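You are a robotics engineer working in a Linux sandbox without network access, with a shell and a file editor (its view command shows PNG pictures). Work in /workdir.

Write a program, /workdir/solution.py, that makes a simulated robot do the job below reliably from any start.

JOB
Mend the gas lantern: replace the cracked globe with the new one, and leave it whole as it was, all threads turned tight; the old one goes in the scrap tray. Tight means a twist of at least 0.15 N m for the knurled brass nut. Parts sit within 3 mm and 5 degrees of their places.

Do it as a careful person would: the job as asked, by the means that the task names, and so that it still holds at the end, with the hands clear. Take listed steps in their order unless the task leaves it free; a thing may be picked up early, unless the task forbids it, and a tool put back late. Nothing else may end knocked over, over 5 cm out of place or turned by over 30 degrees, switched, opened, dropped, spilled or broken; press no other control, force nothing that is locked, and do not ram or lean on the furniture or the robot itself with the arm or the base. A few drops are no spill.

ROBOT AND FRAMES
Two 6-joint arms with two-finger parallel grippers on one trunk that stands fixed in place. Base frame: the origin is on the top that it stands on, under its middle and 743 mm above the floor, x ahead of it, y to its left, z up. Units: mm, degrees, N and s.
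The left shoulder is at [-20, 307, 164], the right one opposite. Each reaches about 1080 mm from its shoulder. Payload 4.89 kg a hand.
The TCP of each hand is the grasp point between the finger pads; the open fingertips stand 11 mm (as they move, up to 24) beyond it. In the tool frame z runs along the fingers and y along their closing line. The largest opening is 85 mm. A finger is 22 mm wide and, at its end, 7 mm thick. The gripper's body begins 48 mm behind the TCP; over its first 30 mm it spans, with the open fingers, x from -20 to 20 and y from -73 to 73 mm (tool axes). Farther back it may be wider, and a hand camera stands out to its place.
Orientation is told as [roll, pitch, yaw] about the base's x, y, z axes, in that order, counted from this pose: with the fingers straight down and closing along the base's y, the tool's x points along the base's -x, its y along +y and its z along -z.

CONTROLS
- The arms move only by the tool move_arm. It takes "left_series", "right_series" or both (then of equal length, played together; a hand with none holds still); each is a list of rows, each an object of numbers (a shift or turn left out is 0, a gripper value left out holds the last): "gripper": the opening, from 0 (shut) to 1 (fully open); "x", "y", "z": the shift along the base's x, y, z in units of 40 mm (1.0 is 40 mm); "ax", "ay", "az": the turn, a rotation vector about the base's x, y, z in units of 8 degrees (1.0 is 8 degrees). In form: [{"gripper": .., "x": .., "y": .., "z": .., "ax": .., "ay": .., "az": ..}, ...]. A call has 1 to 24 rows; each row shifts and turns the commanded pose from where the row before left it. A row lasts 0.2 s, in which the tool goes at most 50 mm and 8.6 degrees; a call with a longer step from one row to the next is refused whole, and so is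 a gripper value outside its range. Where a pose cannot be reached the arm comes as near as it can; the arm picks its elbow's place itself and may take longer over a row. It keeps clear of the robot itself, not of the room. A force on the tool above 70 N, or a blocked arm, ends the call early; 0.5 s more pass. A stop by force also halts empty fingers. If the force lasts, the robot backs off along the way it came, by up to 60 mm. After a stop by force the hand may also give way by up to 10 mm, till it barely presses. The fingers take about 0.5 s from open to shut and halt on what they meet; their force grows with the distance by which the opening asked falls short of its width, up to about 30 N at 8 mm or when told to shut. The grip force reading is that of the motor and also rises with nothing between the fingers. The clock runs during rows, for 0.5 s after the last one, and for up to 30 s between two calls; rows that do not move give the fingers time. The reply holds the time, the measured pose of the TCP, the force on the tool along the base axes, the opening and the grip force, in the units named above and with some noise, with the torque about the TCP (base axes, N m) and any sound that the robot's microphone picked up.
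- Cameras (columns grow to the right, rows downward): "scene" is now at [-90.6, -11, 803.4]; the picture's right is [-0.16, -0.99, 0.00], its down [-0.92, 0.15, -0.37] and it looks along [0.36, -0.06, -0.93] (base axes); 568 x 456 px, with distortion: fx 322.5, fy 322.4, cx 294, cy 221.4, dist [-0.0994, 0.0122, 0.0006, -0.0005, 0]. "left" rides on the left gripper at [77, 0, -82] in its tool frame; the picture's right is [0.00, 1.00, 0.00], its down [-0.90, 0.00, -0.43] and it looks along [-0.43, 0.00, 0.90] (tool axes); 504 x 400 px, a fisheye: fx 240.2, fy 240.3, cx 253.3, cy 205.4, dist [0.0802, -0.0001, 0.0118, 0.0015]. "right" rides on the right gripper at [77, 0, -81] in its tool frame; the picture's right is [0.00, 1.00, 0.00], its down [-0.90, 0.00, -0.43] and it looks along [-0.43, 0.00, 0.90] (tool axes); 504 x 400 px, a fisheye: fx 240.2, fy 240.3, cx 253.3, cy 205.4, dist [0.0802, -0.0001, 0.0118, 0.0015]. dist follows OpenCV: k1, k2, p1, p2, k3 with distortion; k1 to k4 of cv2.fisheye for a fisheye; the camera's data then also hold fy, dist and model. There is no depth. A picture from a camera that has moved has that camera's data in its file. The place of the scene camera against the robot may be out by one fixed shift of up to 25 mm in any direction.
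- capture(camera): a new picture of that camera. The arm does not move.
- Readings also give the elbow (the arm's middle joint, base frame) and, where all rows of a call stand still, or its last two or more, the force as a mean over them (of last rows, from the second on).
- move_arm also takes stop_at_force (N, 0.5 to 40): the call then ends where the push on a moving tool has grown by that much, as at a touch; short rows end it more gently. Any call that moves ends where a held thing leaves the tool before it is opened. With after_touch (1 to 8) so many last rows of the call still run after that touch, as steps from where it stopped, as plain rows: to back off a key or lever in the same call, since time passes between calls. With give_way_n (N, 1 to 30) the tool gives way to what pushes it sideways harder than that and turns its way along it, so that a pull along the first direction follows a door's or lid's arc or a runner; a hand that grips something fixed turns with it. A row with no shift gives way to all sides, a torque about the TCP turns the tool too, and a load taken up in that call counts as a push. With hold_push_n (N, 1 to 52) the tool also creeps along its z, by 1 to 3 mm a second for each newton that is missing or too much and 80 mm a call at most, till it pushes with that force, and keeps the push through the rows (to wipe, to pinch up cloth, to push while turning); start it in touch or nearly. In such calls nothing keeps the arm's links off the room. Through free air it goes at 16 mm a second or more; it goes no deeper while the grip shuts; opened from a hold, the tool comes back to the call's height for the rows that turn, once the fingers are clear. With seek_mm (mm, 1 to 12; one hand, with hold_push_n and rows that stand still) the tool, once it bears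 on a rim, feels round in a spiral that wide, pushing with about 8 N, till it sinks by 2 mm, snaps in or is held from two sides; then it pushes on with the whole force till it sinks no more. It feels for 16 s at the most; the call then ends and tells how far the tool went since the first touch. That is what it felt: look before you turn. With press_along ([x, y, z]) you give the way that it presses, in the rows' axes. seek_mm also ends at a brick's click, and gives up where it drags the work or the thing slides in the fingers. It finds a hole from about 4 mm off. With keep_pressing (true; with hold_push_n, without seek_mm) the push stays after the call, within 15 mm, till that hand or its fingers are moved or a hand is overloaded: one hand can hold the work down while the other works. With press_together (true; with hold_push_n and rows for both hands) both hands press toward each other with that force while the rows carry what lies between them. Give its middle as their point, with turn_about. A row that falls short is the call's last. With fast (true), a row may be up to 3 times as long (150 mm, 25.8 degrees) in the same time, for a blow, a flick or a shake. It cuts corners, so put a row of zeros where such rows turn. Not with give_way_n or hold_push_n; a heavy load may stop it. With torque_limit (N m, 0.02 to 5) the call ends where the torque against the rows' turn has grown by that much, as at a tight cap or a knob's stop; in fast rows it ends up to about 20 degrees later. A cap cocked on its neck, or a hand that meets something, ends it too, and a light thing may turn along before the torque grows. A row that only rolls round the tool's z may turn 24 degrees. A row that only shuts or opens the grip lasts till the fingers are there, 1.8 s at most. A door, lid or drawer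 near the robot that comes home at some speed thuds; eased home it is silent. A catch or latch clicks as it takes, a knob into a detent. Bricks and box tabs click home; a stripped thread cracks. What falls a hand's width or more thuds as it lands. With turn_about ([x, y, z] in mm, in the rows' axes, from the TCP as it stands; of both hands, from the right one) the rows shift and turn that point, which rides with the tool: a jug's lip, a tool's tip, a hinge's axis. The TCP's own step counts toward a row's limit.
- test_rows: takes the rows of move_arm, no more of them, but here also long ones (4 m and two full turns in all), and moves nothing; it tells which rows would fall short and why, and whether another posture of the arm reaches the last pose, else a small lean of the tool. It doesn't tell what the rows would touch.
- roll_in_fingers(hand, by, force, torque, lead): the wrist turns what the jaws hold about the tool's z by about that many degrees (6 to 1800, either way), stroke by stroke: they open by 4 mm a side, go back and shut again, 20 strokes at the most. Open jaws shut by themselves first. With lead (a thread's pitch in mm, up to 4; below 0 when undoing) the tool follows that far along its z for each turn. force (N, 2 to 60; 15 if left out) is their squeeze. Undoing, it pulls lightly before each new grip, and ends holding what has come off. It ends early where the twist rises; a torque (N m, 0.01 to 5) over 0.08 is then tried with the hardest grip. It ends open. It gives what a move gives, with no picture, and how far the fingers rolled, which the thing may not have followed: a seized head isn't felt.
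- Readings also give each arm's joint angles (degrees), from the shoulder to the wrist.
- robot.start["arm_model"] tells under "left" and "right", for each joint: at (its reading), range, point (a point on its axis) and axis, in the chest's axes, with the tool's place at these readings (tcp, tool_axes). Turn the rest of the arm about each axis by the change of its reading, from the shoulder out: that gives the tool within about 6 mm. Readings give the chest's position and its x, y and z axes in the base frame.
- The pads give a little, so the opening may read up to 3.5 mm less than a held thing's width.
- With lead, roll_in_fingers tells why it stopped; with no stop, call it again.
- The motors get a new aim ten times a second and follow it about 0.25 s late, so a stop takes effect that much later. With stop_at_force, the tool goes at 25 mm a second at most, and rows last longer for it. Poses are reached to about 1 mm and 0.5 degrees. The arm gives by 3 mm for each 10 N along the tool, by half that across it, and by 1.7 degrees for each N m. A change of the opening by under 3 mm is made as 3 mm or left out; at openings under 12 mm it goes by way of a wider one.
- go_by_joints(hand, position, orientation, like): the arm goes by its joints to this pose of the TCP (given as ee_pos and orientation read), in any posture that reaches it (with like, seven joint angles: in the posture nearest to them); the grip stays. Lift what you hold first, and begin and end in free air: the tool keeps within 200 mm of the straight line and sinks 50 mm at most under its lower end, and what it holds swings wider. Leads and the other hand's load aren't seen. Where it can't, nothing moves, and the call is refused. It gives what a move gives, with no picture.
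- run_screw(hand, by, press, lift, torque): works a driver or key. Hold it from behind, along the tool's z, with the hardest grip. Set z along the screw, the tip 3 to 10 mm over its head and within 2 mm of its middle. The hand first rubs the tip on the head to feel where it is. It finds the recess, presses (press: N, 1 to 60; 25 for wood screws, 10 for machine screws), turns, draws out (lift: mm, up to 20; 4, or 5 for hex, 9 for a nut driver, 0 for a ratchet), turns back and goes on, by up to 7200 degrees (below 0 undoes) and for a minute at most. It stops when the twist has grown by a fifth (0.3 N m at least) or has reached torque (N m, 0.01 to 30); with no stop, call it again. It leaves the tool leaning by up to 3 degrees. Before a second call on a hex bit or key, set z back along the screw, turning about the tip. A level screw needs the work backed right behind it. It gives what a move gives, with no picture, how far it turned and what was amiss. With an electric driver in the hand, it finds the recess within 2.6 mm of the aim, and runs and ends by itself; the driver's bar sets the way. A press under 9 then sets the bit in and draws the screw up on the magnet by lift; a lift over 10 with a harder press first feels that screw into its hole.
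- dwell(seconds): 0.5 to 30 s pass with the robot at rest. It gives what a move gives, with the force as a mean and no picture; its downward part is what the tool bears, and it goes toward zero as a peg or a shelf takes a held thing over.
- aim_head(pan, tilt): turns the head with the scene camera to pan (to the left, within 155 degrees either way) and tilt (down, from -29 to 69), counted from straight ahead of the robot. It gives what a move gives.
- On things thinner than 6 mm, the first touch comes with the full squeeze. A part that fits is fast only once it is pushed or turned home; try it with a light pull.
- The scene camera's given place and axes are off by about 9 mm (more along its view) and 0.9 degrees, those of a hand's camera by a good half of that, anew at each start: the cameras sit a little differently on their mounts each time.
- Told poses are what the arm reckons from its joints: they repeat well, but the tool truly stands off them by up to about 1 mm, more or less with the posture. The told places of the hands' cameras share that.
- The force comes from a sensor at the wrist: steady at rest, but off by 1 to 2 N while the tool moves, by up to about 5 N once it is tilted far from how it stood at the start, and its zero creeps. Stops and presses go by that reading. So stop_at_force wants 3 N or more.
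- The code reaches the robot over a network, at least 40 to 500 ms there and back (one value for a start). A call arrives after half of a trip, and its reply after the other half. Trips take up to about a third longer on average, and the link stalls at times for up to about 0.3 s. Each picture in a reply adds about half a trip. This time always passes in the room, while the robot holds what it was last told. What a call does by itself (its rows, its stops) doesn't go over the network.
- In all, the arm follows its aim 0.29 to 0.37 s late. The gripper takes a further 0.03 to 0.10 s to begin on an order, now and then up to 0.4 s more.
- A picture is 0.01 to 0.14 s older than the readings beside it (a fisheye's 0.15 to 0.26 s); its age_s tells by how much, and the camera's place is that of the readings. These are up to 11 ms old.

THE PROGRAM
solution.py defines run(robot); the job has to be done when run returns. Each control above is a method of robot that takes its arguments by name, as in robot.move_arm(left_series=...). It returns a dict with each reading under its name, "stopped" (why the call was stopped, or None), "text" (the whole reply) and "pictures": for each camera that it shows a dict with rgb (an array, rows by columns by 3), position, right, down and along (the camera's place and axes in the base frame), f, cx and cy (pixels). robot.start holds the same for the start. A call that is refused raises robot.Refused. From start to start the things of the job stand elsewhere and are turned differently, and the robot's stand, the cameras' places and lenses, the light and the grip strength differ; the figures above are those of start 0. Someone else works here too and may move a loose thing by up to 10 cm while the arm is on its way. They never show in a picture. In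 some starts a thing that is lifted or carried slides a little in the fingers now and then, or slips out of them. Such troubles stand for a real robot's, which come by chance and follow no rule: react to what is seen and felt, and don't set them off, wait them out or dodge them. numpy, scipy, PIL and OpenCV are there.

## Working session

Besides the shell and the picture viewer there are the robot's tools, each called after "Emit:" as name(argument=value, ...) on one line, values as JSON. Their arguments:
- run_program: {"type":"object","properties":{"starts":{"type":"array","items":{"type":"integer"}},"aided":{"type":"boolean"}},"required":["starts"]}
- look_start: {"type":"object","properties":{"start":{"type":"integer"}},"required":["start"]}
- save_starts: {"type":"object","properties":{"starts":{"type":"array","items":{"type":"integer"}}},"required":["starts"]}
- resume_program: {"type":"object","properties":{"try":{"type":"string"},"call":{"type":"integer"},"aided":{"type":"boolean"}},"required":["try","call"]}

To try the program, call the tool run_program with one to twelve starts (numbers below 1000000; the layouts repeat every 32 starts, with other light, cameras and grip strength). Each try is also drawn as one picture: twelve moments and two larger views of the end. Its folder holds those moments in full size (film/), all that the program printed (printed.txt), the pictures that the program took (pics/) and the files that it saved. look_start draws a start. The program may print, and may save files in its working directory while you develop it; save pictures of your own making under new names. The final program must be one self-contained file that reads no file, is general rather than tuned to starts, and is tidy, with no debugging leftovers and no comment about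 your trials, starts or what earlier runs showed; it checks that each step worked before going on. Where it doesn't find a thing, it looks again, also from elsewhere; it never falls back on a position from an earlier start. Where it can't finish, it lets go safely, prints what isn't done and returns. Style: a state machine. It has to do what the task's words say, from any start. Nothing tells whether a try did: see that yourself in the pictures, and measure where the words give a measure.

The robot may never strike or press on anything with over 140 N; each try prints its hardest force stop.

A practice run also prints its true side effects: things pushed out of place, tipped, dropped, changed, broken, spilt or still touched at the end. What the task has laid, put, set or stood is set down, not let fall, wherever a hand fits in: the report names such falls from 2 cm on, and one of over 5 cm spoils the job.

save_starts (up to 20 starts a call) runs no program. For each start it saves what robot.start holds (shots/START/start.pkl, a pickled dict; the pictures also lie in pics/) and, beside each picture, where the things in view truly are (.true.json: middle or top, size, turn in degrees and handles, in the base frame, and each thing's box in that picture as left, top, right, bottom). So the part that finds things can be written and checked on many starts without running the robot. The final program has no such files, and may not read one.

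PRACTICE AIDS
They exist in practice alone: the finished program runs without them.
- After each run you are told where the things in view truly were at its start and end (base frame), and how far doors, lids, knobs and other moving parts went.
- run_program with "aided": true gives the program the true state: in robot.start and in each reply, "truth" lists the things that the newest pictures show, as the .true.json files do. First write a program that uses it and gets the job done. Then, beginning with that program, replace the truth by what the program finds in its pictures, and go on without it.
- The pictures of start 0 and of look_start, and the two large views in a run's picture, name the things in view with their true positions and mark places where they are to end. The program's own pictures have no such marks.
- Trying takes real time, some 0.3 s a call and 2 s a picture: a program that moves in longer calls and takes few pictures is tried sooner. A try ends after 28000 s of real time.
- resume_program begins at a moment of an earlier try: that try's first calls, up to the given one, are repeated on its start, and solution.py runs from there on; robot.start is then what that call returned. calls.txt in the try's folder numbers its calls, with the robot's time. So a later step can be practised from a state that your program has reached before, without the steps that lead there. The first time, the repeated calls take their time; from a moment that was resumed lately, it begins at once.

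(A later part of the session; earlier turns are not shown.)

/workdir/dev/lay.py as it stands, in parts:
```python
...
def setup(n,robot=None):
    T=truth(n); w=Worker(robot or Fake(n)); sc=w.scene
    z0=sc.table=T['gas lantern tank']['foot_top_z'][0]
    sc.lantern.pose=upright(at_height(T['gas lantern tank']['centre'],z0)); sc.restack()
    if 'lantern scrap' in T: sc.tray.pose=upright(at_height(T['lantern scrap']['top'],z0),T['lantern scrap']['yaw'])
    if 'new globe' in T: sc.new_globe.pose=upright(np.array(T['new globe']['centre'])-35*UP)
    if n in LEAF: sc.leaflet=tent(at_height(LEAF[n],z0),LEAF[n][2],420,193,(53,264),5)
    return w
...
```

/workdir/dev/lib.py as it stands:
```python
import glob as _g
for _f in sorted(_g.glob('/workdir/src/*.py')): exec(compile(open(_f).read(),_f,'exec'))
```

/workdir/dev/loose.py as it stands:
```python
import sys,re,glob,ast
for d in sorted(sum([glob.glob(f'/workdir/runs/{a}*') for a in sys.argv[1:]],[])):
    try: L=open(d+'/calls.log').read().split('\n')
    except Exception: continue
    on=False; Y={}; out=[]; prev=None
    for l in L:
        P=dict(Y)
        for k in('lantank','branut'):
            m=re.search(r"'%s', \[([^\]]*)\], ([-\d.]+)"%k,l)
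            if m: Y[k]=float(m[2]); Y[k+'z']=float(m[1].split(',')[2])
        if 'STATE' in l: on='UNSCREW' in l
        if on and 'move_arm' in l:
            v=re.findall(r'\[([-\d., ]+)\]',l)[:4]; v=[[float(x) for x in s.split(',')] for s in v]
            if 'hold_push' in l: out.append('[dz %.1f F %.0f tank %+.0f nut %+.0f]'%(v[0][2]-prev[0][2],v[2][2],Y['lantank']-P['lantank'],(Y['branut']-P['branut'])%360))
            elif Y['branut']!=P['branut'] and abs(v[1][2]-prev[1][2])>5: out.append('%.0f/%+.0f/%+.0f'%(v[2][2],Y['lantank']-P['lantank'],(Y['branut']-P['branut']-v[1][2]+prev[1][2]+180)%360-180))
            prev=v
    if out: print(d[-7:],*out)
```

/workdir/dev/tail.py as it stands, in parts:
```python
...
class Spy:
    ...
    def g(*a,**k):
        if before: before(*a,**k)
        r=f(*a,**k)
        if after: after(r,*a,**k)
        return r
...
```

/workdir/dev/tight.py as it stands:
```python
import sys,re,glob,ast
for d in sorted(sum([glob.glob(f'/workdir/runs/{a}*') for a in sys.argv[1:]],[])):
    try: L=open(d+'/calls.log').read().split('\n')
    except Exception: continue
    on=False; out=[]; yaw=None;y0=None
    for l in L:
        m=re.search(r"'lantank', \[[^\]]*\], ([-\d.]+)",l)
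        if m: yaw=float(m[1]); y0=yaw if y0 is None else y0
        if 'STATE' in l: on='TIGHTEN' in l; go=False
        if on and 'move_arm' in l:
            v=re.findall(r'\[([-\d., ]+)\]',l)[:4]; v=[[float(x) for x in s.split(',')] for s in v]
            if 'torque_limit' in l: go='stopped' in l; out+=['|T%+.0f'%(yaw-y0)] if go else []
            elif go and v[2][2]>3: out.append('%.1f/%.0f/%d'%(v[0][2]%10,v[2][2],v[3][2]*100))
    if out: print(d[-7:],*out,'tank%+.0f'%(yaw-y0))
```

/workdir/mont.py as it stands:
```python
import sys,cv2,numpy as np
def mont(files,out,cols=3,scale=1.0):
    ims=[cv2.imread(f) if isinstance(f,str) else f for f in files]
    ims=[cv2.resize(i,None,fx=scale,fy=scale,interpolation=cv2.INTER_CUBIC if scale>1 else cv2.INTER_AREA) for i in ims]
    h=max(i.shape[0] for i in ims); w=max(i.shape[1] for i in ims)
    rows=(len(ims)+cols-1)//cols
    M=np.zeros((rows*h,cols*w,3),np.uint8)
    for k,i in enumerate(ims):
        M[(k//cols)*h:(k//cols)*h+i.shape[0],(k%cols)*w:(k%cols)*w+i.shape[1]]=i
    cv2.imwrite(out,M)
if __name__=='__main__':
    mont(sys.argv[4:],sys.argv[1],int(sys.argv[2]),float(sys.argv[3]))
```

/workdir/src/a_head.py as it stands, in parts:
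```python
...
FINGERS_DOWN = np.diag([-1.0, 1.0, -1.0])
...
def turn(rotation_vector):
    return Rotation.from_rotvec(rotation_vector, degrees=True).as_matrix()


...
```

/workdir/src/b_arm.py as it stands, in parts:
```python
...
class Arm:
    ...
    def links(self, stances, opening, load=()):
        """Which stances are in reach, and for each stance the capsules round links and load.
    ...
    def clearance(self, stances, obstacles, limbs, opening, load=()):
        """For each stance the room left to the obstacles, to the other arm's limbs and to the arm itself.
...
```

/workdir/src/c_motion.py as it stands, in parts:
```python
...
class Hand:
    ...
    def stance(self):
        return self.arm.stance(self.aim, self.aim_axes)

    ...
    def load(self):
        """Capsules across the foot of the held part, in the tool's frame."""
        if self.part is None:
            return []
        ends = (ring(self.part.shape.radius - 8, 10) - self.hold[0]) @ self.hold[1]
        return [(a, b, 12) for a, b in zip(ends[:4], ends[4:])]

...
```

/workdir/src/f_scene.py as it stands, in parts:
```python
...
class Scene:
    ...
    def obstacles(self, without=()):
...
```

Emit:
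run_program(starts=[0,1,2,3,4,5,6,7,21,22,24,26], aided=true)

```text
start 0: the program ran to its end; ended at 503 s after 301 calls; force stops 0; side effects: none; picture: runs/017_start0/film.png
truly, at the start (base frame, mm): gas lantern tank middle [156.0, -101.0, 104.0], turned 116.0 degrees; new globe middle [188.0, -352.0, 38.0], turned -80.0 degrees; lantern hood middle [156.0, -101.0, 178.0], turned 116.0 degrees; knurled brass nut middle [156.0, -101.0, 208.0], turned 116.0 degrees; cracked globe middle [156.0, -101.0, 130.0], turned 116.0 degrees; lantern scrap top [171.0, 141.0, 1.0], turned 71.0 degrees
truly, at the end (base frame, mm): gas lantern tank middle [156.0, -101.0, 104.0], turned 115.0 degrees; new globe middle [188.0, -352.0, 38.0], turned -80.0 degrees; lantern hood middle [156.0, -102.0, 178.0], turned 117.0 degrees; knurled brass nut middle [22.0, 142.0, 6.0], turned 28.0 degrees; cracked globe middle [156.0, -102.0, 130.0], turned 117.0 degrees; lantern scrap top [171.0, 141.0, 1.0], turned 71.0 degrees; scrap tray middle [171.0, 141.0, 11.0], turned 71.0 degrees; lantern leaflet middle [-201.0, -227.0, 129.0], turned 111.0 degrees
Setback in trying to set the nut aside: the nut does not go down into its place.
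Setback in trying to set the nut aside: the nut does not go down into its place.
Setback in trying to set the nut aside: the nut does not go down into its place.
Setback in trying to set the nut aside: the nut does not go down into its place.
Setback in trying to set the nut aside: the nut does not go down into its place.
Setback in trying to set the nut aside: the nut does not go down into its place.
Setback in trying to set the nut aside: the nut does not go down into its place.
Setback in trying to set the nut aside: the nut does not go down into its place.
Not done: set the nut aside; set the hood aside; put the cracked globe in the scrap tray; fit the new globe; put the hood back; put the nut back; tighten the nut; check the finished work.
l0 503s

start 1: the program ran to its end; ended at 626 s after 354 calls; force stops 0; side effects: none; picture: runs/017_start1/film.png
truly, at the start (base frame, mm): gas lantern tank middle [151.0, -11.0, 106.0], turned 156.0 degrees; new globe middle [267.0, -309.0, 40.0], turned 149.0 degrees; lantern hood middle [151.0, -11.0, 180.0], turned 156.0 degrees; knurled brass nut middle [151.0, -11.0, 210.0], turned 156.0 degrees; cracked globe middle [151.0, -11.0, 132.0], turned 156.0 degrees; lantern scrap top [174.0, 209.0, 3.0], turned 92.0 degrees
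truly, at the end (base frame, mm): gas lantern tank middle [152.0, -10.0, 106.0], turned 159.0 degrees; new globe middle [152.0, -11.0, 132.0], turned 106.0 degrees; lantern hood middle [152.0, -11.0, 180.0], turned 156.0 degrees; knurled brass nut middle [152.0, -10.0, 210.0], turned 165.0 degrees; cracked globe middle [176.0, 205.0, 38.0], turned 110.0 degrees; lantern scrap top [174.0, 209.0, 3.0], turned 92.0 degrees; scrap tray middle [174.0, 209.0, 13.0], turned 92.0 degrees
The nut took 0.28 N m and is 0.1 mm from its first height.
The lantern is mended and the cracked globe is in the scrap tray.
l0 l0 l0 l0 l0 l0 625s

start 2: the program ran to its end; ended at 665 s after 350 calls; force stops 0; side effects: none; picture: runs/017_start2/film.png
truly, at the start (base frame, mm): gas lantern tank middle [151.0, -64.0, 107.0], turned 50.0 degrees; new globe middle [240.0, -304.0, 39.0], turned -15.0 degrees; lantern hood middle [151.0, -64.0, 180.0], turned 50.0 degrees; knurled brass nut middle [151.0, -64.0, 210.0], turned 50.0 degrees; cracked globe middle [151.0, -64.0, 132.0], turned 50.0 degrees; lantern scrap top [173.0, 253.0, 3.0], turned 109.0 degrees
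truly, at the end (base frame, mm): gas lantern tank middle [152.0, -62.0, 107.0], turned 51.0 degrees; new globe middle [152.0, -62.0, 132.0], turned -46.0 degrees; lantern hood middle [153.0, -62.0, 180.0], turned 54.0 degrees; knurled brass nut middle [152.0, -62.0, 210.0], turned 13.0 degrees; cracked globe middle [192.0, 262.0, 38.0], turned 23.0 degrees; lantern scrap top [173.0, 253.0, 3.0], turned 109.0 degrees; scrap tray middle [173.0, 253.0, 13.0], turned 109.0 degrees
The nut took 0.23 N m and is 0.1 mm from its first height.
The lantern is mended and the cracked globe is in the scrap tray.
l0 l0 l0 l9 l0 l0 664s

start 3: the program ran to its end; ended at 662 s after 355 calls; force stops 0; side effects: none; picture: runs/017_start3/film.png
truly, at the start (base frame, mm): gas lantern tank middle [213.0, -37.0, 102.0], turned 86.0 degrees; new globe middle [223.0, -259.0, 36.0], turned -98.0 degrees; lantern hood middle [213.0, -37.0, 176.0], turned 86.0 degrees; knurled brass nut middle [213.0, -37.0, 206.0], turned 86.0 degrees; cracked globe middle [213.0, -37.0, 128.0], turned 86.0 degrees; lantern scrap top [115.0, 178.0, -1.0], turned 72.0 degrees
truly, at the end (base frame, mm): gas lantern tank middle [214.0, -36.0, 102.0], turned 82.0 degrees; new globe middle [214.0, -36.0, 128.0], turned -60.0 degrees; lantern hood middle [214.0, -36.0, 176.0], turned 82.0 degrees; knurled brass nut middle [214.0, -36.0, 206.0], turned 60.0 degrees; cracked globe middle [115.0, 181.0, 34.0], turned 161.0 degrees; lantern scrap top [115.0, 178.0, -1.0], turned 72.0 degrees; scrap tray middle [115.0, 178.0, 9.0], turned 72.0 degrees
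The nut took 0.31 N m and is 0.0 mm from its first height.
The lantern is mended and the cracked globe is in the scrap tray.
l0 l0 l0 l0 l0 l0 661s

start 4: the program ran to its end; ended at 754 s after 374 calls; force stops 0; side effects: none; picture: runs/017_start4/film.png
truly, at the start (base frame, mm): gas lantern tank middle [149.0, -59.0, 103.0], turned 139.0 degrees; new globe middle [231.0, -328.0, 35.0], turned -102.0 degrees; lantern hood middle [149.0, -59.0, 177.0], turned 139.0 degrees; knurled brass nut middle [149.0, -59.0, 207.0], turned 139.0 degrees; cracked globe middle [149.0, -59.0, 129.0], turned 139.0 degrees; lantern scrap top [241.0, 265.0, 0.0], turned 123.0 degrees; spare globe board middle [299.0, -315.0, -1.0], turned 73.0 degrees
truly, at the end (base frame, mm): gas lantern tank middle [149.0, -58.0, 103.0], turned 143.0 degrees; new globe middle [150.0, -58.0, 129.0], turned -145.0 degrees; lantern hood middle [149.0, -58.0, 177.0], turned 143.0 degrees; knurled brass nut middle [149.0, -58.0, 207.0], turned 76.0 degrees; cracked globe middle [238.0, 263.0, 35.0], turned -159.0 degrees; lantern scrap top [241.0, 265.0, 0.0], turned 123.0 degrees; scrap tray middle [241.0, 265.0, 10.0], turned 123.0 degrees
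Setback in trying to put the cracked globe in the scrap tray: the left hand did not end its move (stopped in row 5 (left hand): the held thing left the tool; the commanded pose is now the measured one).
The nut took 0.25 N m and is 0.1 mm from its first height.
The lantern is mended and the cracked globe is in the scrap tray.
l0 l0 l0 l0 l10 l0 l0 753s

start 5: the program ran to its end; ended at 686 s after 383 calls; force stops 0; side effects: none; picture: runs/017_start5/film.png
truly, at the start (base frame, mm): gas lantern tank middle [190.0, 44.0, 104.0], turned 106.0 degrees; new globe middle [199.0, -315.0, 38.0], turned -78.0 degrees; lantern hood middle [190.0, 44.0, 178.0], turned 106.0 degrees; knurled brass nut middle [190.0, 44.0, 208.0], turned 106.0 degrees; cracked globe middle [190.0, 44.0, 130.0], turned 106.0 degrees; lantern scrap top [134.0, 259.0, 1.0], turned 108.0 degrees
truly, at the end (base frame, mm): gas lantern tank middle [192.0, 44.0, 104.0], turned 105.0 degrees; new globe middle [192.0, 43.0, 130.0], turned -21.0 degrees; lantern hood middle [192.0, 43.0, 177.0], turned 103.0 degrees; knurled brass nut middle [192.0, 44.0, 207.0], turned 145.0 degrees; cracked globe middle [136.0, 260.0, 36.0], turned -164.0 degrees; lantern scrap top [134.0, 259.0, 1.0], turned 108.0 degrees; scrap tray middle [134.0, 259.0, 11.0], turned 108.0 degrees
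The nut took 0.22 N m and is 0.5 mm from its first height.
The lantern is mended and the cracked globe is in the scrap tray.
l0 l0 r0 l0 l0 l0 686s

start 6: the program ran to its end; ended at 686 s after 361 calls; force stops 0; side effects: none; picture: runs/017_start6/film.png
truly, at the start (base frame, mm): gas lantern tank middle [178.0, -46.0, 104.0], turned -73.0 degrees; new globe middle [66.0, 197.0, 38.0], turned -141.0 degrees; lantern hood middle [178.0, -46.0, 178.0], turned -73.0 degrees; knurled brass nut middle [178.0, -46.0, 208.0], turned -73.0 degrees; cracked globe middle [178.0, -46.0, 130.0], turned -73.0 degrees; lantern scrap top [30.0, -265.0, 1.0], turned -92.0 degrees; lantern leaflet middle [461.0, 103.0, 129.0], turned -65.0 degrees; keep carton short first flap middle [828.0, 35.0, 210.0], turned to 120.0 degrees (shut 0.0, open 190.0)
truly, at the end (base frame, mm): gas lantern tank middle [180.0, -49.0, 104.0], turned -75.0 degrees; new globe middle [180.0, -49.0, 130.0], turned -113.0 degrees; lantern hood middle [180.0, -49.0, 177.0], turned -78.0 degrees; knurled brass nut middle [180.0, -49.0, 207.0], turned -143.0 degrees; cracked globe middle [30.0, -268.0, 36.0], turned -164.0 degrees; lantern scrap top [30.0, -265.0, 1.0], turned -92.0 degrees; scrap tray middle [30.0, -265.0, 11.0], turned -92.0 degrees
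truly, parts that move: keep carton short first flap turns from 0 (shut) to 190 (open) degrees: 120 at the start, 120 to 120 on the way, 120 at the end
The nut took 0.23 N m and is 0.0 mm from its first height.
The lantern is mended and the cracked globe is in the scrap tray.
l0 l0 l0 l0 l0 l0 686s

start 7: the program ran to its end; ended at 706 s after 349 calls; force stops 0; side effects: none; picture: runs/017_start7/film.png
truly, at the start (base frame, mm): gas lantern tank middle [342.0, -23.0, 103.0], turned 83.0 degrees; new globe middle [203.0, -180.0, 36.0], turned -106.0 degrees; lantern hood middle [342.0, -23.0, 176.0], turned 83.0 degrees; knurled brass nut middle [342.0, -23.0, 206.0], turned 83.0 degrees; cracked globe middle [342.0, -23.0, 128.0], turned 83.0 degrees; lantern scrap top [496.0, 166.0, -1.0], turned 77.0 degrees; scrap tray middle [496.0, 166.0, 9.0], turned 77.0 degrees; lantern leaflet middle [234.0, 297.0, 128.0], turned 52.0 degrees
truly, at the end (base frame, mm): gas lantern tank middle [343.0, -23.0, 103.0], turned 89.0 degrees; new globe middle [343.0, -24.0, 128.0], turned -133.0 degrees; lantern hood middle [343.0, -24.0, 176.0], turned 88.0 degrees; knurled brass nut middle [343.0, -23.0, 206.0], turned 83.0 degrees; cracked globe middle [496.0, 162.0, 34.0], turned 70.0 degrees; lantern scrap top [496.0, 166.0, -1.0], turned 77.0 degrees; scrap tray middle [496.0, 166.0, 9.0], turned 77.0 degrees
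The nut took 0.22 N m and is 0.2 mm from its first height.
The lantern is mended and the cracked globe is in the scrap tray.
l0 l0 l0 l0 l0 l0 705s

start 21: the program ran to its end; ended at 772 s after 356 calls; force stops 0; side effects: none; picture: runs/017_start21/film.png
truly, at the start (base frame, mm): gas lantern tank middle [189.0, -41.0, 101.0], turned 92.0 degrees; new globe middle [201.0, -264.0, 35.0], turned 101.0 degrees; lantern hood middle [189.0, -41.0, 175.0], turned 92.0 degrees; knurled brass nut middle [189.0, -41.0, 205.0], turned 92.0 degrees; cracked globe middle [189.0, -41.0, 127.0], turned 92.0 degrees; lantern scrap top [301.0, 210.0, -2.0], turned 79.0 degrees
truly, at the end (base frame, mm): gas lantern tank middle [189.0, -42.0, 101.0], turned 96.0 degrees; new globe middle [190.0, -42.0, 127.0], turned 85.0 degrees; lantern hood middle [189.0, -42.0, 174.0], turned 95.0 degrees; knurled brass nut middle [189.0, -42.0, 204.0], turned 103.0 degrees; cracked globe middle [300.0, 206.0, 33.0], turned 120.0 degrees; lantern scrap top [301.0, 210.0, -2.0], turned 79.0 degrees; scrap tray middle [301.0, 210.0, 8.0], turned 79.0 degrees
Setback in trying to put the nut back: the nut has moved.
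The nut took 0.22 N m and is 0.1 mm from its first height.
The lantern is mended and the cracked globe is in the scrap tray.
r0 r0 r0 r0 r0 r15 770s

start 22: the program ran to its end; ended at 633 s after 365 calls; force stops 0; side effects: none; picture: runs/017_start22/film.png
truly, at the start (base frame, mm): gas lantern tank middle [184.0, 51.0, 98.0], turned 37.0 degrees; new globe middle [162.0, -259.0, 29.0], turned 12.0 degrees; lantern hood middle [184.0, 51.0, 172.0], turned 37.0 degrees; knurled brass nut middle [184.0, 51.0, 202.0], turned 37.0 degrees; cracked globe middle [184.0, 51.0, 124.0], turned 37.0 degrees; lantern scrap top [203.0, 289.0, -5.0], turned 92.0 degrees
truly, at the end (base frame, mm): gas lantern tank middle [186.0, 50.0, 98.0], turned 40.0 degrees; new globe middle [186.0, 49.0, 124.0], turned -31.0 degrees; lantern hood middle [185.0, 50.0, 172.0], turned 44.0 degrees; knurled brass nut middle [186.0, 50.0, 202.0], turned 50.0 degrees; cracked globe middle [221.0, 275.0, 30.0], turned 156.0 degrees; lantern scrap top [203.0, 289.0, -5.0], turned 92.0 degrees; scrap tray middle [203.0, 289.0, 5.0], turned 92.0 degrees
Setback in trying to put the hood back: the hood has moved.
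The nut took 0.22 N m and is 0.2 mm from its first height.
The lantern is mended and the cracked globe is in the scrap tray.
l0 l0 l0 l7 l0 l0 633s

start 24: the program ran to its end; ended at 629 s after 353 calls; force stops 0; side effects: none; picture: runs/017_start24/film.png
truly, at the start (base frame, mm): gas lantern tank middle [188.0, 16.0, 98.0], turned 117.0 degrees; new globe middle [277.0, -260.0, 31.0], turned 156.0 degrees; lantern hood middle [188.0, 16.0, 171.0], turned 117.0 degrees; knurled brass nut middle [188.0, 16.0, 201.0], turned 117.0 degrees; cracked globe middle [188.0, 16.0, 123.0], turned 117.0 degrees; lantern scrap top [181.0, 288.0, -6.0], turned 99.0 degrees
truly, at the end (base frame, mm): gas lantern tank middle [189.0, 16.0, 98.0], turned 117.0 degrees; new globe middle [189.0, 15.0, 123.0], turned -147.0 degrees; lantern hood middle [188.0, 16.0, 171.0], turned 115.0 degrees; knurled brass nut middle [189.0, 16.0, 201.0], turned 166.0 degrees; cracked globe middle [205.0, 291.0, 29.0], turned 161.0 degrees; lantern scrap top [181.0, 288.0, -6.0], turned 99.0 degrees; scrap tray middle [181.0, 288.0, 4.0], turned 99.0 degrees
The nut took 0.26 N m and is 0.1 mm from its first height.
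The lantern is mended and the cracked globe is in the scrap tray.
r0 r0 r0 r0 r0 r0 628s

start 26: the program ran to its end; ended at 732 s after 383 calls; force stops 0; side effects: none; picture: runs/017_start26/film.png
truly, at the start (base frame, mm): gas lantern tank middle [203.0, -11.0, 98.0], turned 96.0 degrees; new globe middle [198.0, -297.0, 32.0], turned 82.0 degrees; lantern hood middle [203.0, -11.0, 172.0], turned 96.0 degrees; knurled brass nut middle [203.0, -11.0, 202.0], turned 96.0 degrees; cracked globe middle [203.0, -11.0, 124.0], turned 96.0 degrees; lantern scrap top [137.0, 259.0, -5.0], turned 101.0 degrees
truly, at the end (base frame, mm): gas lantern tank middle [202.0, -11.0, 98.0], turned 101.0 degrees; new globe middle [202.0, -11.0, 124.0], turned 56.0 degrees; lantern hood middle [202.0, -11.0, 172.0], turned 99.0 degrees; knurled brass nut middle [202.0, -11.0, 202.0], turned 125.0 degrees; cracked globe middle [137.0, 263.0, 30.0], turned 172.0 degrees; lantern scrap top [137.0, 259.0, -5.0], turned 101.0 degrees; scrap tray middle [137.0, 259.0, 5.0], turned 101.0 degrees
The nut took 0.22 N m and is 0.5 mm from its first height.
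The lantern is mended and the cracked globe is in the scrap tray.
r0 r0 r0 l0 r1 r0 732s
```

```bash
cd /workdir; grep STATE runs/017_start0/calls.log | head -12; n=$(grep -m1 "STATE NUT_ASIDE" runs/017_start0/calls.log | awk '{print $2}'); dev/seg 017_start0 $((n-10)) $((n+45)) 200
```

```text
# 0 STATE LOOK_ROUND 0.0
# 32 STATE CALIBRATE 30.6
# 64 STATE FIND_THINGS 97.9
# 64 STATE UNSCREW 97.9
# 125 STATE NUT_ASIDE 258.0
# 145 STATE RECOVER 290.1
# 147 STATE NUT_ASIDE 293.1
# 165 STATE RECOVER 316.4
# 167 STATE NUT_ASIDE 319.4
# 185 STATE RECOVER 341.6
# 187 STATE NUT_ASIDE 344.6
# 205 STATE RECOVER 366.9
115  left 241.7 155.7 -100.7 230.4 0.1 0.0 134.6 -0.4 0.4 -0.5 -0.06 -0.07 -0.01 40.3  
116  left 243.0 155.6 -100.5 231.1 0.1 0.0 134.7 -0.2 0.3 -1.0 -0.03 -0.06 -0.01 27.4  
117  left torque_limit=0.12 247.9 155.5 -100.6 231.6 0.1 0.0 94.7 -0.3 0.3 2.3 0.03 0.0 0.0 27.4 (branut 156 -101 214 -121.0 0) 
118  left 249.6 155.4 -100.8 232.3 0.1 0.0 94.5 0.1 0.0 -1.0 0.01 0.0 0.0 27.4  
119  left 251.3 155.5 -100.4 233.9 0.1 0.0 94.5 -0.2 -0.5 -0.6 0.09 -0.04 -0.01 27.4 (branut 156 -101 216 -121.0 0) 
# 121 nut r3 v1 0.53 -0.6 -0.3 0.9 tilt 0.5 0
122  left 255.4 155.5 -100.6 243.8 0.1 0.0 94.5 -0.3 -0.1 -1.4 0.01 -0.04 -0.02 27.4 (branut 156 -101 226 -121.0 0) 
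123  left 256.7 155.8 -99.9 271.2 0.1 0.0 94.5 -0.1 0.5 -1.3 -0.07 -0.02 -0.02 27.4 (branut 156 -100 253 -121.0 0) 
# 125 nut r3 v1 0.51 -0.5 -0.3 0.7 tilt 0.4 0
# 125 STATE NUT_ASIDE 258.0
127  right 265.0 31.3 -638.2 680.3 -0.4 -0.2 29.8 0.2 -0.3 -0.3 0.07 0.01 0.02 85.1  
# 127 SLIP right True -97.5 220.  680.  164.7   0.    0. 
129  left 268.6 60.0 -201.4 78.7 -0.1 -0.6 79.1 -0.1 -0.5 -0.1 0.08 -0.02 0.0 27.4 (branut 60 -201 61 -137.0 1) 
# 131 nut r3 v1 0.53 -0.1 -0.6 -0.0 tilt 0.5 1
132  left 271.4 60.1 -201.4 78.5 -0.6 -0.2 78.7 0.1 -0.1 -0.8 0.03 0.01 -0.02 27.4 (branut 60 -202 60 -137.0 1) 
133  left F5.0 274.7 60.1 -202.5 32.9 -0.7 0.0 78.7 -0.6 0.3 -0.9 -0.04 -0.08 -0.01 27.4 (lanhood 155 -101 177 118.0 0) (branut 60 -203 15 -137.0 1) (craglobe 155 -101 129 118.0 0) the left forearm le
134  left F5.0 276.7 60.8 -207.1 34.8 -1.2 1.0 78.7 0.2 0.6 -0.9 -0.07 0.02 0.0 27.4 (branut 61 -208 17 -137.0 2) (craglobe 154 -101 129 118.0 0) the left forearm leant on something up to 82 N hardest
135 dwell seconds=0.5 277.9  the left forearm leant on something up to 16 N hardest press of base trunk or arm so far: 81 N stops so far: 1
# 136 nut r3 v1 0.45 -0.0 0.2 0.2 tilt 1.4 2
137  left hold_push_n=7  280.1 62.1 -211.0 36.6 -1.6 1.8 78.7 0.1 0.5 -1.2 -0.08 -0.01 -0.02 27.4 (branut 62 -212 19 -137.0 3) the left forearm leant on something up to 79 N hardest press of base trun
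138  left F5.0 281.4 62.4 -214.0 37.3 -1.9 2.5 78.7 0.7 0.6 -1.4 -0.08 0.06 -0.01 27.4 (branut 63 -215 19 -137.0 3) the left forearm leant on something up to 66 N hardest press of base trunk or arm so
139  left F5.0 283.8 63.9 -218.7 40.2 -2.4 3.5 78.6 0.1 0.2 -1.3 -0.03 0.0 -0.02 27.4 (lanhood 155 -101 178 118.0 0) (branut 64 -220 22 -137.0 4) (craglobe 155 -101 130 118.0 0) the left forearm leant
140 dwell seconds=0.5 285.0 (branut 64 -220 23 -137.0 4) (craglobe 154 -101 130 118.0 0) the left forearm leant on something up to 16 N hardest press of base trunk or arm so far: 81 N stops so far: 3
# 141 nut r3 v1 0.47 0.2 -0.2 0.0 tilt 4.2 4
142  left hold_push_n=7  287.1 65.1 -223.1 42.5 -2.8 4.4 78.6 -0.1 0.1 -1.2 -0.03 -0.02 -0.02 27.4 (lanhood 155 -102 178 118.0 0) (branut 66 -225 25 -137.0 5) (craglobe 155 -101 130 118.0 0) the left 
143  left F5.0 288.8 65.9 -226.8 44.8 -3.3 5.3 78.6 -0.4 0.5 -0.9 -0.07 -0.06 -0.01 27.4 (branut 67 -229 27 -137.0 6) the left forearm leant on something up to 80 N hardest press of base trunk or arm 
144 dwell seconds=0.5 290.1  the left forearm leant on something up to 16 N hardest press of base trunk or arm so far: 81 N stops so far: 5
# 145 nut r3 v1 0.48 -0.4 0.3 0.1 tilt 6.2 6
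# 145 STATE RECOVER 290.1
146 dwell seconds=0.5 291.8  the left forearm leant on something up to 16 N hardest press of base trunk or arm so far: 81 N stops so far: 5
147  left 293.1 65.8 -226.0 77.5 -3.2 5.2 78.6 0.7 0.4 -1.3 -0.07 0.07 -0.02 27.4 (lanhood 155 -101 178 118.0 0) (branut 67 -228 60 -137.0 6) the left forearm leant on something up to 14 N hardest pre
# 147 STATE NUT_ASIDE 293.1
149  left 294.7 59.8 -200.2 79.2 -0.2 -0.5 79.3 0.3 -0.3 -1.0 0.05 0.03 -0.01 27.4 (branut 60 -200 61 -136.0 1) hardest press of base trunk or arm so far: 81 N stops so far: 5
150 dwell seconds=0.5 295.9 (branut 60 -201 61 -136.0 1) hardest press of base trunk or arm so far: 81 N stops so far: 5
# 151 nut r3 v1 0.51 -0.4 0.3 0.8 tilt 0.5 1
152  left 297.5 59.9 -200.5 79.1 -0.7 -0.5 78.8 0.0 -0.1 -1.0 0.02 -0.02 -0.02 27.4 (branut 60 -201 61 -137.0 1) hardest press of base trunk or arm so far: 81 N stops so far: 5
153  left F5.0 301.0 60.0 -201.2 32.4 -0.6 -0.4 78.9 0.1 0.1 -0.9 -0.01 0.01 0.0 27.4 (lanhood 155 -101 177 118.0 0) (branut 60 -201 14 -137.0 1) (craglobe 155 -101 129 118.0 0) the left forearm leant
154  left F5.0 303.1 61.1 -207.1 34.8 -1.2 0.9 78.9 -0.6 0.0 -1.2 0.0 -0.09 -0.01 27.4 (branut 61 -208 17 -137.0 2) the left forearm leant on something up to 104 N hardest press of base trunk or arm s
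155 dwell seconds=0.5 304.4  the left forearm leant on something up to 21 N hardest press of base trunk or arm so far: 103 N stops so far: 6
# 156 nut r3 v1 0.46 0.5 0.3 0.1 tilt 1.3 2
157  left hold_push_n=7  306.5 62.2 -211.0 36.7 -1.6 1.7 79.0 -1.1 0.3 -1.6 -0.03 -0.12 -0.01 27.4 (branut 63 -212 19 -137.0 2) the left forearm leant on something up to 78 N hardest press of base tru
158  left F5.0 307.8 63.1 -213.5 37.2 -1.9 2.3 79.0 -0.8 0.6 -0.9 -0.09 -0.12 -0.02 27.4 (branut 64 -215 19 -137.0 3) the left forearm leant on something up to 62 N hardest press of base trunk or arm 
159  left F5.0 309.9 63.6 -212.4 49.5 -2.0 2.6 79.0 -0.1 0.0 -1.1 0.0 -0.03 -0.01 27.4 (lanhood 155 -101 178 118.0 0) (branut 64 -214 32 -137.0 3) (craglobe 155 -101 130 118.0 0) the left forearm lean
160 dwell seconds=0.5 311.2  hardest press of base trunk or arm so far: 103 N stops so far: 8
# 161 nut r3 v1 0.49 -0.0 0.4 -0.1 tilt 3.2 3
162  left hold_push_n=7  313.8 64.5 -215.8 38.9 -2.3 3.3 79.0 0.1 0.6 -0.9 -0.08 0.0 -0.02 27.4 (lanhood 155 -101 177 118.0 0) (branut 65 -217 21 -137.0 4) (craglobe 155 -101 129 118.0 0) the left for
163  left F5.0 315.2 64.6 -218.6 40.8 -2.6 3.9 78.9 0.1 0.8 -0.9 -0.13 0.01 -0.02 27.4 (lanhood 155 -102 177 118.0 0) (branut 65 -220 23 -137.0 5) the left forearm leant on something up to 78 N hardes
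164 dwell seconds=0.5 316.4 (craglobe 154 -101 129 118.0 0) the left forearm leant on something up to 15 N hardest press of base trunk or arm so far: 103 N stops so far: 9
# 165 nut r3 v1 0.47 0.1 -0.1 0.2 tilt 4.6 5
# 165 STATE RECOVER 316.4
166 dwell seconds=0.5 318.1  the left forearm leant on something up to 12 N hardest press of base trunk or arm so far: 103 N stops so far: 9
167  left 319.4 64.9 -217.7 78.4 -2.6 3.8 78.9 -0.7 0.6 -1.4 -0.09 -0.11 -0.02 27.4 (lanhood 155 -101 178 118.0 0) (branut 65 -219 60 -137.0 5) (craglobe 155 -101 130 118.0 0) the left forearm leant o
# 167 STATE NUT_ASIDE 319.4
169  left 321.5 59.7 -200.2 78.9 -1.8 -0.2 64.3 -0.2 -0.2 -0.7 0.03 -0.03 -0.01 27.4 (branut 60 -201 61 -151.0 2) hardest press of base trunk or arm so far: 103 N stops so far: 9
170 dwell seconds=0.5 322.8 (branut 60 -201 61 -152.0 2) hardest press of base trunk or arm so far: 103 N stops so far: 9
```

```bash
cd /workdir; n=$(grep -m1 "STATE RECOVER" runs/017_start4/calls.log | awk '{print $2}'); dev/seg 017_start4 $((n-6)) $((n+14)) 200; python dev/tight.py 017; python dev/loose.py 017
```

```text
# 175 lantern r12 v1 0.38 -1.5 -0.1 -0.2 tilt 0.0 0
176  left 371.9 147.6 -59.5 166.0 -0.3 0.1 179.8 0.1 -0.1 0.8 0.0 0.01 0.01 82.4  
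177  left 373.2 147.6 -59.6 166.5 -0.2 0.1 179.3 -0.3 -0.4 1.5 0.03 -0.04 0.0 58.0 (craglobe 149 -59 129 139.0 0) 
# 179 cracked_globe r3 v1 0.33 -0.6 -0.6 -0.4 tilt 0.0 0
180  left 377.7 147.8 -58.6 176.4 -0.3 0.1 179.3 -0.3 -0.4 -1.1 0.03 -0.05 -0.01 58.0 (craglobe 149 -59 139 139.0 0) 
181  left 379.6 147.5 -58.5 262.1 -0.2 0.1 179.3 -0.5 -0.4 0.3 0.05 -0.06 -0.02 44.3 (craglobe 148 -57 129 138.0 0)  5 : the held thing left the tool; the commanded pose is now the measured one
# 181 STATE RECOVER 379.6
183  left 382.7 147.5 -58.5 262.0 -0.3 0.1 179.3 -0.5 -0.5 0.5 0.06 -0.07 -0.01 82.4  
184  left 384.4 147.6 -58.9 312.9 -0.2 0.1 179.3 0.0 -0.3 0.6 0.03 0.01 0.0 82.4  
186  left 386.6 148.5 -58.0 286.3 -0.3 0.0 -154.1 -0.5 0.2 0.4 -0.04 -0.06 0.01 82.4  
# 188 cracked_globe r12 v1 0.00 2.9 -7.9 -89.0 tilt 0.0 0
# 188 cracked_globe r2 v1 0.47 0.4 -0.9 -0.9 tilt 0.0 0
# 188 STATE SCRAP_GLOBE 388.0
189  left 390.9 148.4 -58.0 286.3 -0.4 0.0 -154.2 -0.3 0.1 0.2 -0.02 -0.04 0.0 82.4  
191  left 393.0 147.4 -58.6 313.0 -0.4 0.0 -165.7 0.1 0.4 -0.1 -0.06 0.0 -0.01 82.4  
# 193 lantern r12 v1 0.33 -0.6 0.1 -0.2 tilt 0.0 0
194  left 397.1 148.6 -58.9 312.9 -0.4 0.0 -165.7 -0.6 -0.1 0.1 0.01 -0.1 0.0 82.4  
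195  left F5.0 402.9 148.3 -59.1 218.9 -0.4 0.0 -165.7 0.2 -0.4 0.7 0.06 0.02 0.0 82.4  
_start1 |T+5 8.7/7/20 8.3/8/18 7.5/9/13 6.8/9/12 6.0/10/7 5.5/10/22 5.4/10/28 5.2/10/37 tank+3
_start2 |T+2 9.9/9/23 9.6/8/23 9.0/8/19 tank+1
start21 |T+4 3.2/7/23 2.7/8/20 2.0/9/13 tank+4
start22 |T+4 1.7/8/15 1.0/10/13 0.5/10/22 0.3/10/27 tank+3
start24 |T+0 2.1/8/18 1.8/10/20 1.0/9/16 0.5/9/14 9.9/9/9 9.0/9/5 8.5/10/14 8.7/10/24 8.6/10/33 tank+0
start26 |T+6 1.5/10/33 1.4/10/35 tank+5
_start3 |T-1 5.3/6/25 4.8/6/24 4.2/7/16 3.5/8/8 2.6/9/9 2.3/8/24 2.2/11/33 2.1/8/38 tank-4
_start4 |T+5 5.9/7/11 5.6/10/28 5.6/10/32 tank+4
_start5 |T+1 7.4/8/31 6.9/10/21 6.5/10/14 tank-1
_start6 |T-2 5.7/7/13 5.3/10/11 4.8/9/15 4.9/10/18 4.8/10/22 4.7/9/24 4.0/11/27 tank-2
_start7 |T+7 6.0/6/31 5.1/9/23 4.3/8/16 tank+6
_start0 [dz -4.6 F 16 tank +0 nut +44] 5/+0/-1 3/+0/-0 5/+0/-0 2/+0/-0 4/+0/-1 1/+0/-0 2/+0/+0
_start1 [dz -4.2 F 18 tank +0 nut +43] 5/+0/+0 5/+0/+0 2/+0/+0 5/+0/+0 5/+0/-0 4/+0/-0 3/+0/+1
_start2 [dz -4.6 F 15 tank +0 nut +39] 5/+0/+0 4/+0/+0 2/+0/-1 4/+0/+0 4/+0/-1 2/+0/+0 3/+0/+0
start21 [dz -4.3 F 16 tank +0 nut +39] 3/+1/+0 5/+0/-0 3/+0/-0 2/+0/-0 2/+0/-2 2/+0/-1 2/+0/-0
start22 [dz 0.0 F 17 tank +0 nut +60] 5/+0/+0 3/+0/+0 6/+0/-1 4/+0/-1 6/+0/+0 3/+0/+0 3/+0/+0
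start24 [dz -1.8 F 15 tank +0 nut +55] 5/+0/+0 6/+0/-0 5/+0/+0 3/+0/-0 4/+0/-1 3/+0/+0 3/+0/-0
start26 [dz 0.1 F 16 tank +0 nut +60] 5/+0/-0 3/+0/-1 5/+0/-0 5/+0/+0 5/+0/+0 3/+0/+0 3/+0/+0
_start3 [dz -2.9 F 16 tank +0 nut +46] 4/+0/+0 4/+1/+0 2/+1/+0 5/+1/+0 2/+0/+0 2/+0/+0 2/+0/+1
_start4 [dz 0.0 F 13 tank +0 nut +58] 6/+0/+1 3/+0/+0 6/+0/-1 4/+0/-0 4/+0/+0 6/+0/-1 3/+0/+0
_start5 [dz 0.1 F 14 tank +0 nut +60] 3/+0/+0 6/+1/-0 5/+0/+0 6/+0/-1 3/+0/-0 5/+0/+0 3/+0/+1
_start6 [dz -0.5 F 15 tank +0 nut +58] 5/+0/+0 5/+0/+0 2/+0/-1 2/+0/-0 3/+0/-1 2/+0/-1 3/+0/+1
_start7 [dz -1.6 F 14 tank +2 nut +59] 5/+0/+0 4/+1/+0 3/+0/-1 6/+0/+0 2/+0/+0 3/+0/+0 3/+0/+0
```

```bash
cd /workdir/dev; grep -E "^13[34] " ../runs/017_start0/calls.log | cut -c1-700; grep -l "leant\|hardest press" ../runs/*/calls.log; cat > t21.py <<'E'
from lay import *
w=setup(0); h=w.rig.hands[0]; sc=w.scene
sc.mounted.pop(sc.nut); sc.nut.pose=None
for z in (80,60,45,33,24):
    st=h.arm.stance(np.array([60,-201.,z]),turn([0,0,79])@FINGERS_DOWN)
    ok,L=h.arm.links(st[None],28)
    out=[]
    for k,(a,b,r) in L.items():
        P=np.linspace(a[0],b[0],50); G=np.array([g(P) for g in sc.obstacles([sc.nut])])-r; i=np.unravel_index(G.argmin(),G.shape)
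        if G.min()<40: out.append(f'{k} {G.min():.0f} obs{i[0]} at {P[i[1]]} s={i[1]/49:.2f}')
    print(z,h.arm.clearance(st,sc.obstacles([sc.nut]),[],28),out)
print(L['forearm'],L['wrist'],L['wrist link'],h.arm.shoulder)
E
python t21.py; ls ../runs/017_start0/film
```

```text
133 move_arm left_series stop_at_force=5.0 274.7 [60.1, -202.5, 32.9] [-0.7, 0.0, 78.7] [-0.6, 0.3, -0.9] [-0.04, -0.08, -0.01] 27.4 [('lanhood', [155, -101, 177], 118.0, 0), ('branut', [60, -203, 15], -137.0, 1), ('craglobe', [155, -101, 129], 118.0, 0)] ['the left forearm leant on something, up to 16 N']
134 move_arm left_series stop_at_force=5.0 276.7 [60.8, -207.1, 34.8] [-1.2, 1.0, 78.7] [0.2, 0.6, -0.9] [-0.07, 0.02, 0.0] 27.4 [('branut', [61, -208, 17], -137.0, 2), ('craglobe', [154, -101, 129], 118.0, 0)] ['the left forearm leant on something, up to 82 N', 'hardest press of base, trunk or arm so far: 81 N', 'stops so far: 1', 'stopped in row 7 (left hand): the arm was blocked (forearm on something outside); the commanded pose is now the measured one']
../runs/011_start13/calls.log
../runs/011_start5/calls.log
../runs/017_start0/calls.log
80 [50.1] []
60 [49.7] []
45 [34.8] ['forearm 37 obs7 at [162.4 -76.  287. ] s=1.00', 'wrist 35 obs7 at [151.3 -78.4 287. ] s=0.22']
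33 [23.] ['forearm 25 obs7 at [162.4 -76.  275. ] s=1.00', 'wrist 23 obs7 at [151.3 -78.4 275. ] s=0.22']
24 [14.2] ['forearm 17 obs7 at [162.4 -76.  266. ] s=1.00', 'wrist 14 obs7 at [151.3 -78.4 266. ] s=0.22']
(array([[ 99.9, 207.2, 529.8]]), array([[162.4, -76. , 266. ]]), 40) (array([[182. , -71.6, 266. ]]), array([[  45.3, -101.8,  266. ]]), 42) (array([[ 34.1, -83.8, 266. ]]), array([[  60., -201.,  266.]]), 42) [ 60. 420. 164.]
00_0s.png
01_22s.png
02_61s.png
03_91s.png
04_127s.png
05_160s.png
06_190s.png
07_237s.png
08_280s.png
09_349s.png
10_411s.png
11_503s.png
```

View /workdir/runs/017_start0/film.png

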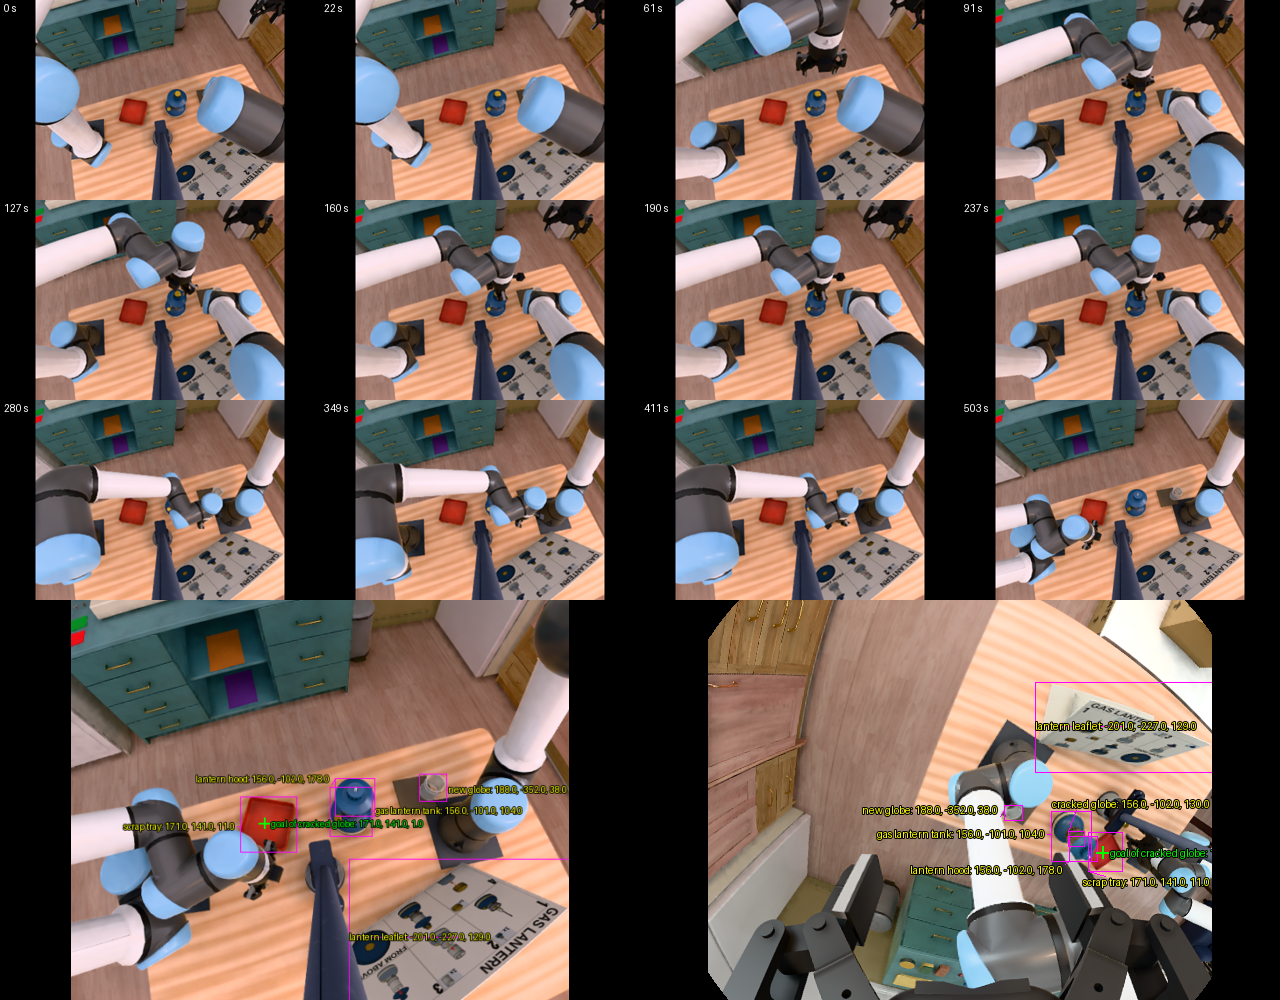

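```bash
cd /workdir; python - <<'E'
import cv2,sys
sys.path.insert(0,'.')
from mont import mont
a=cv2.imread('runs/017_start0/film/08_280s.png'); print(a.shape)
b=cv2.imread('runs/017_start0/film/11_503s.png')
h,w=a.shape[:2]
ims=[cv2.resize(i[int(h*.25):int(h*.85),int(w*.3):int(w*.95)],None,fx=2,fy=2,interpolation=cv2.INTER_CUBIC) for i in (a,b)]
mont(ims,'tmp/m1.png',2,1)
import pickle
s=pickle.load(open('shots/0/start.pkl','rb')); print(s['arm_model']['left'])
E
grep -E "^13[234]" runs/017_start0/calls.txt | cut -c1-600; grep -h -m2 "leant" runs/011_start13/calls.log runs/011_start5/calls.log | cut -c1-400
```

```text
(400, 640, 3)
{'at': [35.31, 17.36, 0.01, 55.42, 72.8, 89.99, 35.31], 'range': [[-170.0, 170.0], [-95.0, 112.0], [0.0, 0.0], [2.0, 164.0], [-66.0, 273.0], [-170.0, 170.0], [-175.0, 175.0]], 'point': [[60.0, 420.0, 0.0], [-19.8, 307.4, 0.0], [-19.8, 307.4, 0.0], [159.4, 341.0, 405.7], [465.0, 124.6, 521.8], [391.6, 21.0, 521.8], [473.2, -36.9, 421.8]], 'axis': [[0.0, 0.0, -1.0], [0.578, 0.816, 0.0], [0.0, 0.0, 0.0], [0.578, 0.816, 0.0], [-0.578, -0.816, 0.0], [0.8161, -0.578, 0.0004], [-0.0002, 0.0004, 1.0]], 'slides': [False, False, False, False, False, False, False], 'tcp': [473.2, -36.9, 279.8], 'tool_axes': [[-1.0, 0.0, -0.0002], [0.0, 1.0, -0.0004], [0.0002, -0.0004, -1.0]]}
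132 271.4 s move_arm
133 274.7 s move_arm
134 276.7 s move_arm
14 move_arm left_series 14.1 [250.4, -51.1, 411.9] [-0.2, 0.1, -177.4] [0.8, 0.9, -0.5] [-0.12, 0.12, 0.0] 85.2 [] ['the left upper arm leant on something, up to 19 N', 'stops so far: 1', 'stopped in row 7 (left hand): the arm was blocked (upper arm on something outside); the commanded pose is now the measured one']
91 move_arm left_series 161.1 [134.2, 259.2, 158.8] [0.1, 0.0, 133.7] [0.6, -0.4, -0.6] [0.06, -0.02, 0.01] 58.0 [('craglobe', [133, 260, 120], 143.0, 2)] ["left hand out of reach, approached as far as the arm can: row 15 (row 15: the arm would meet the robot's body; short by 25.0 mm and 0.0 degrees)", 'the left upper arm leant on something, up to 7 N']
```

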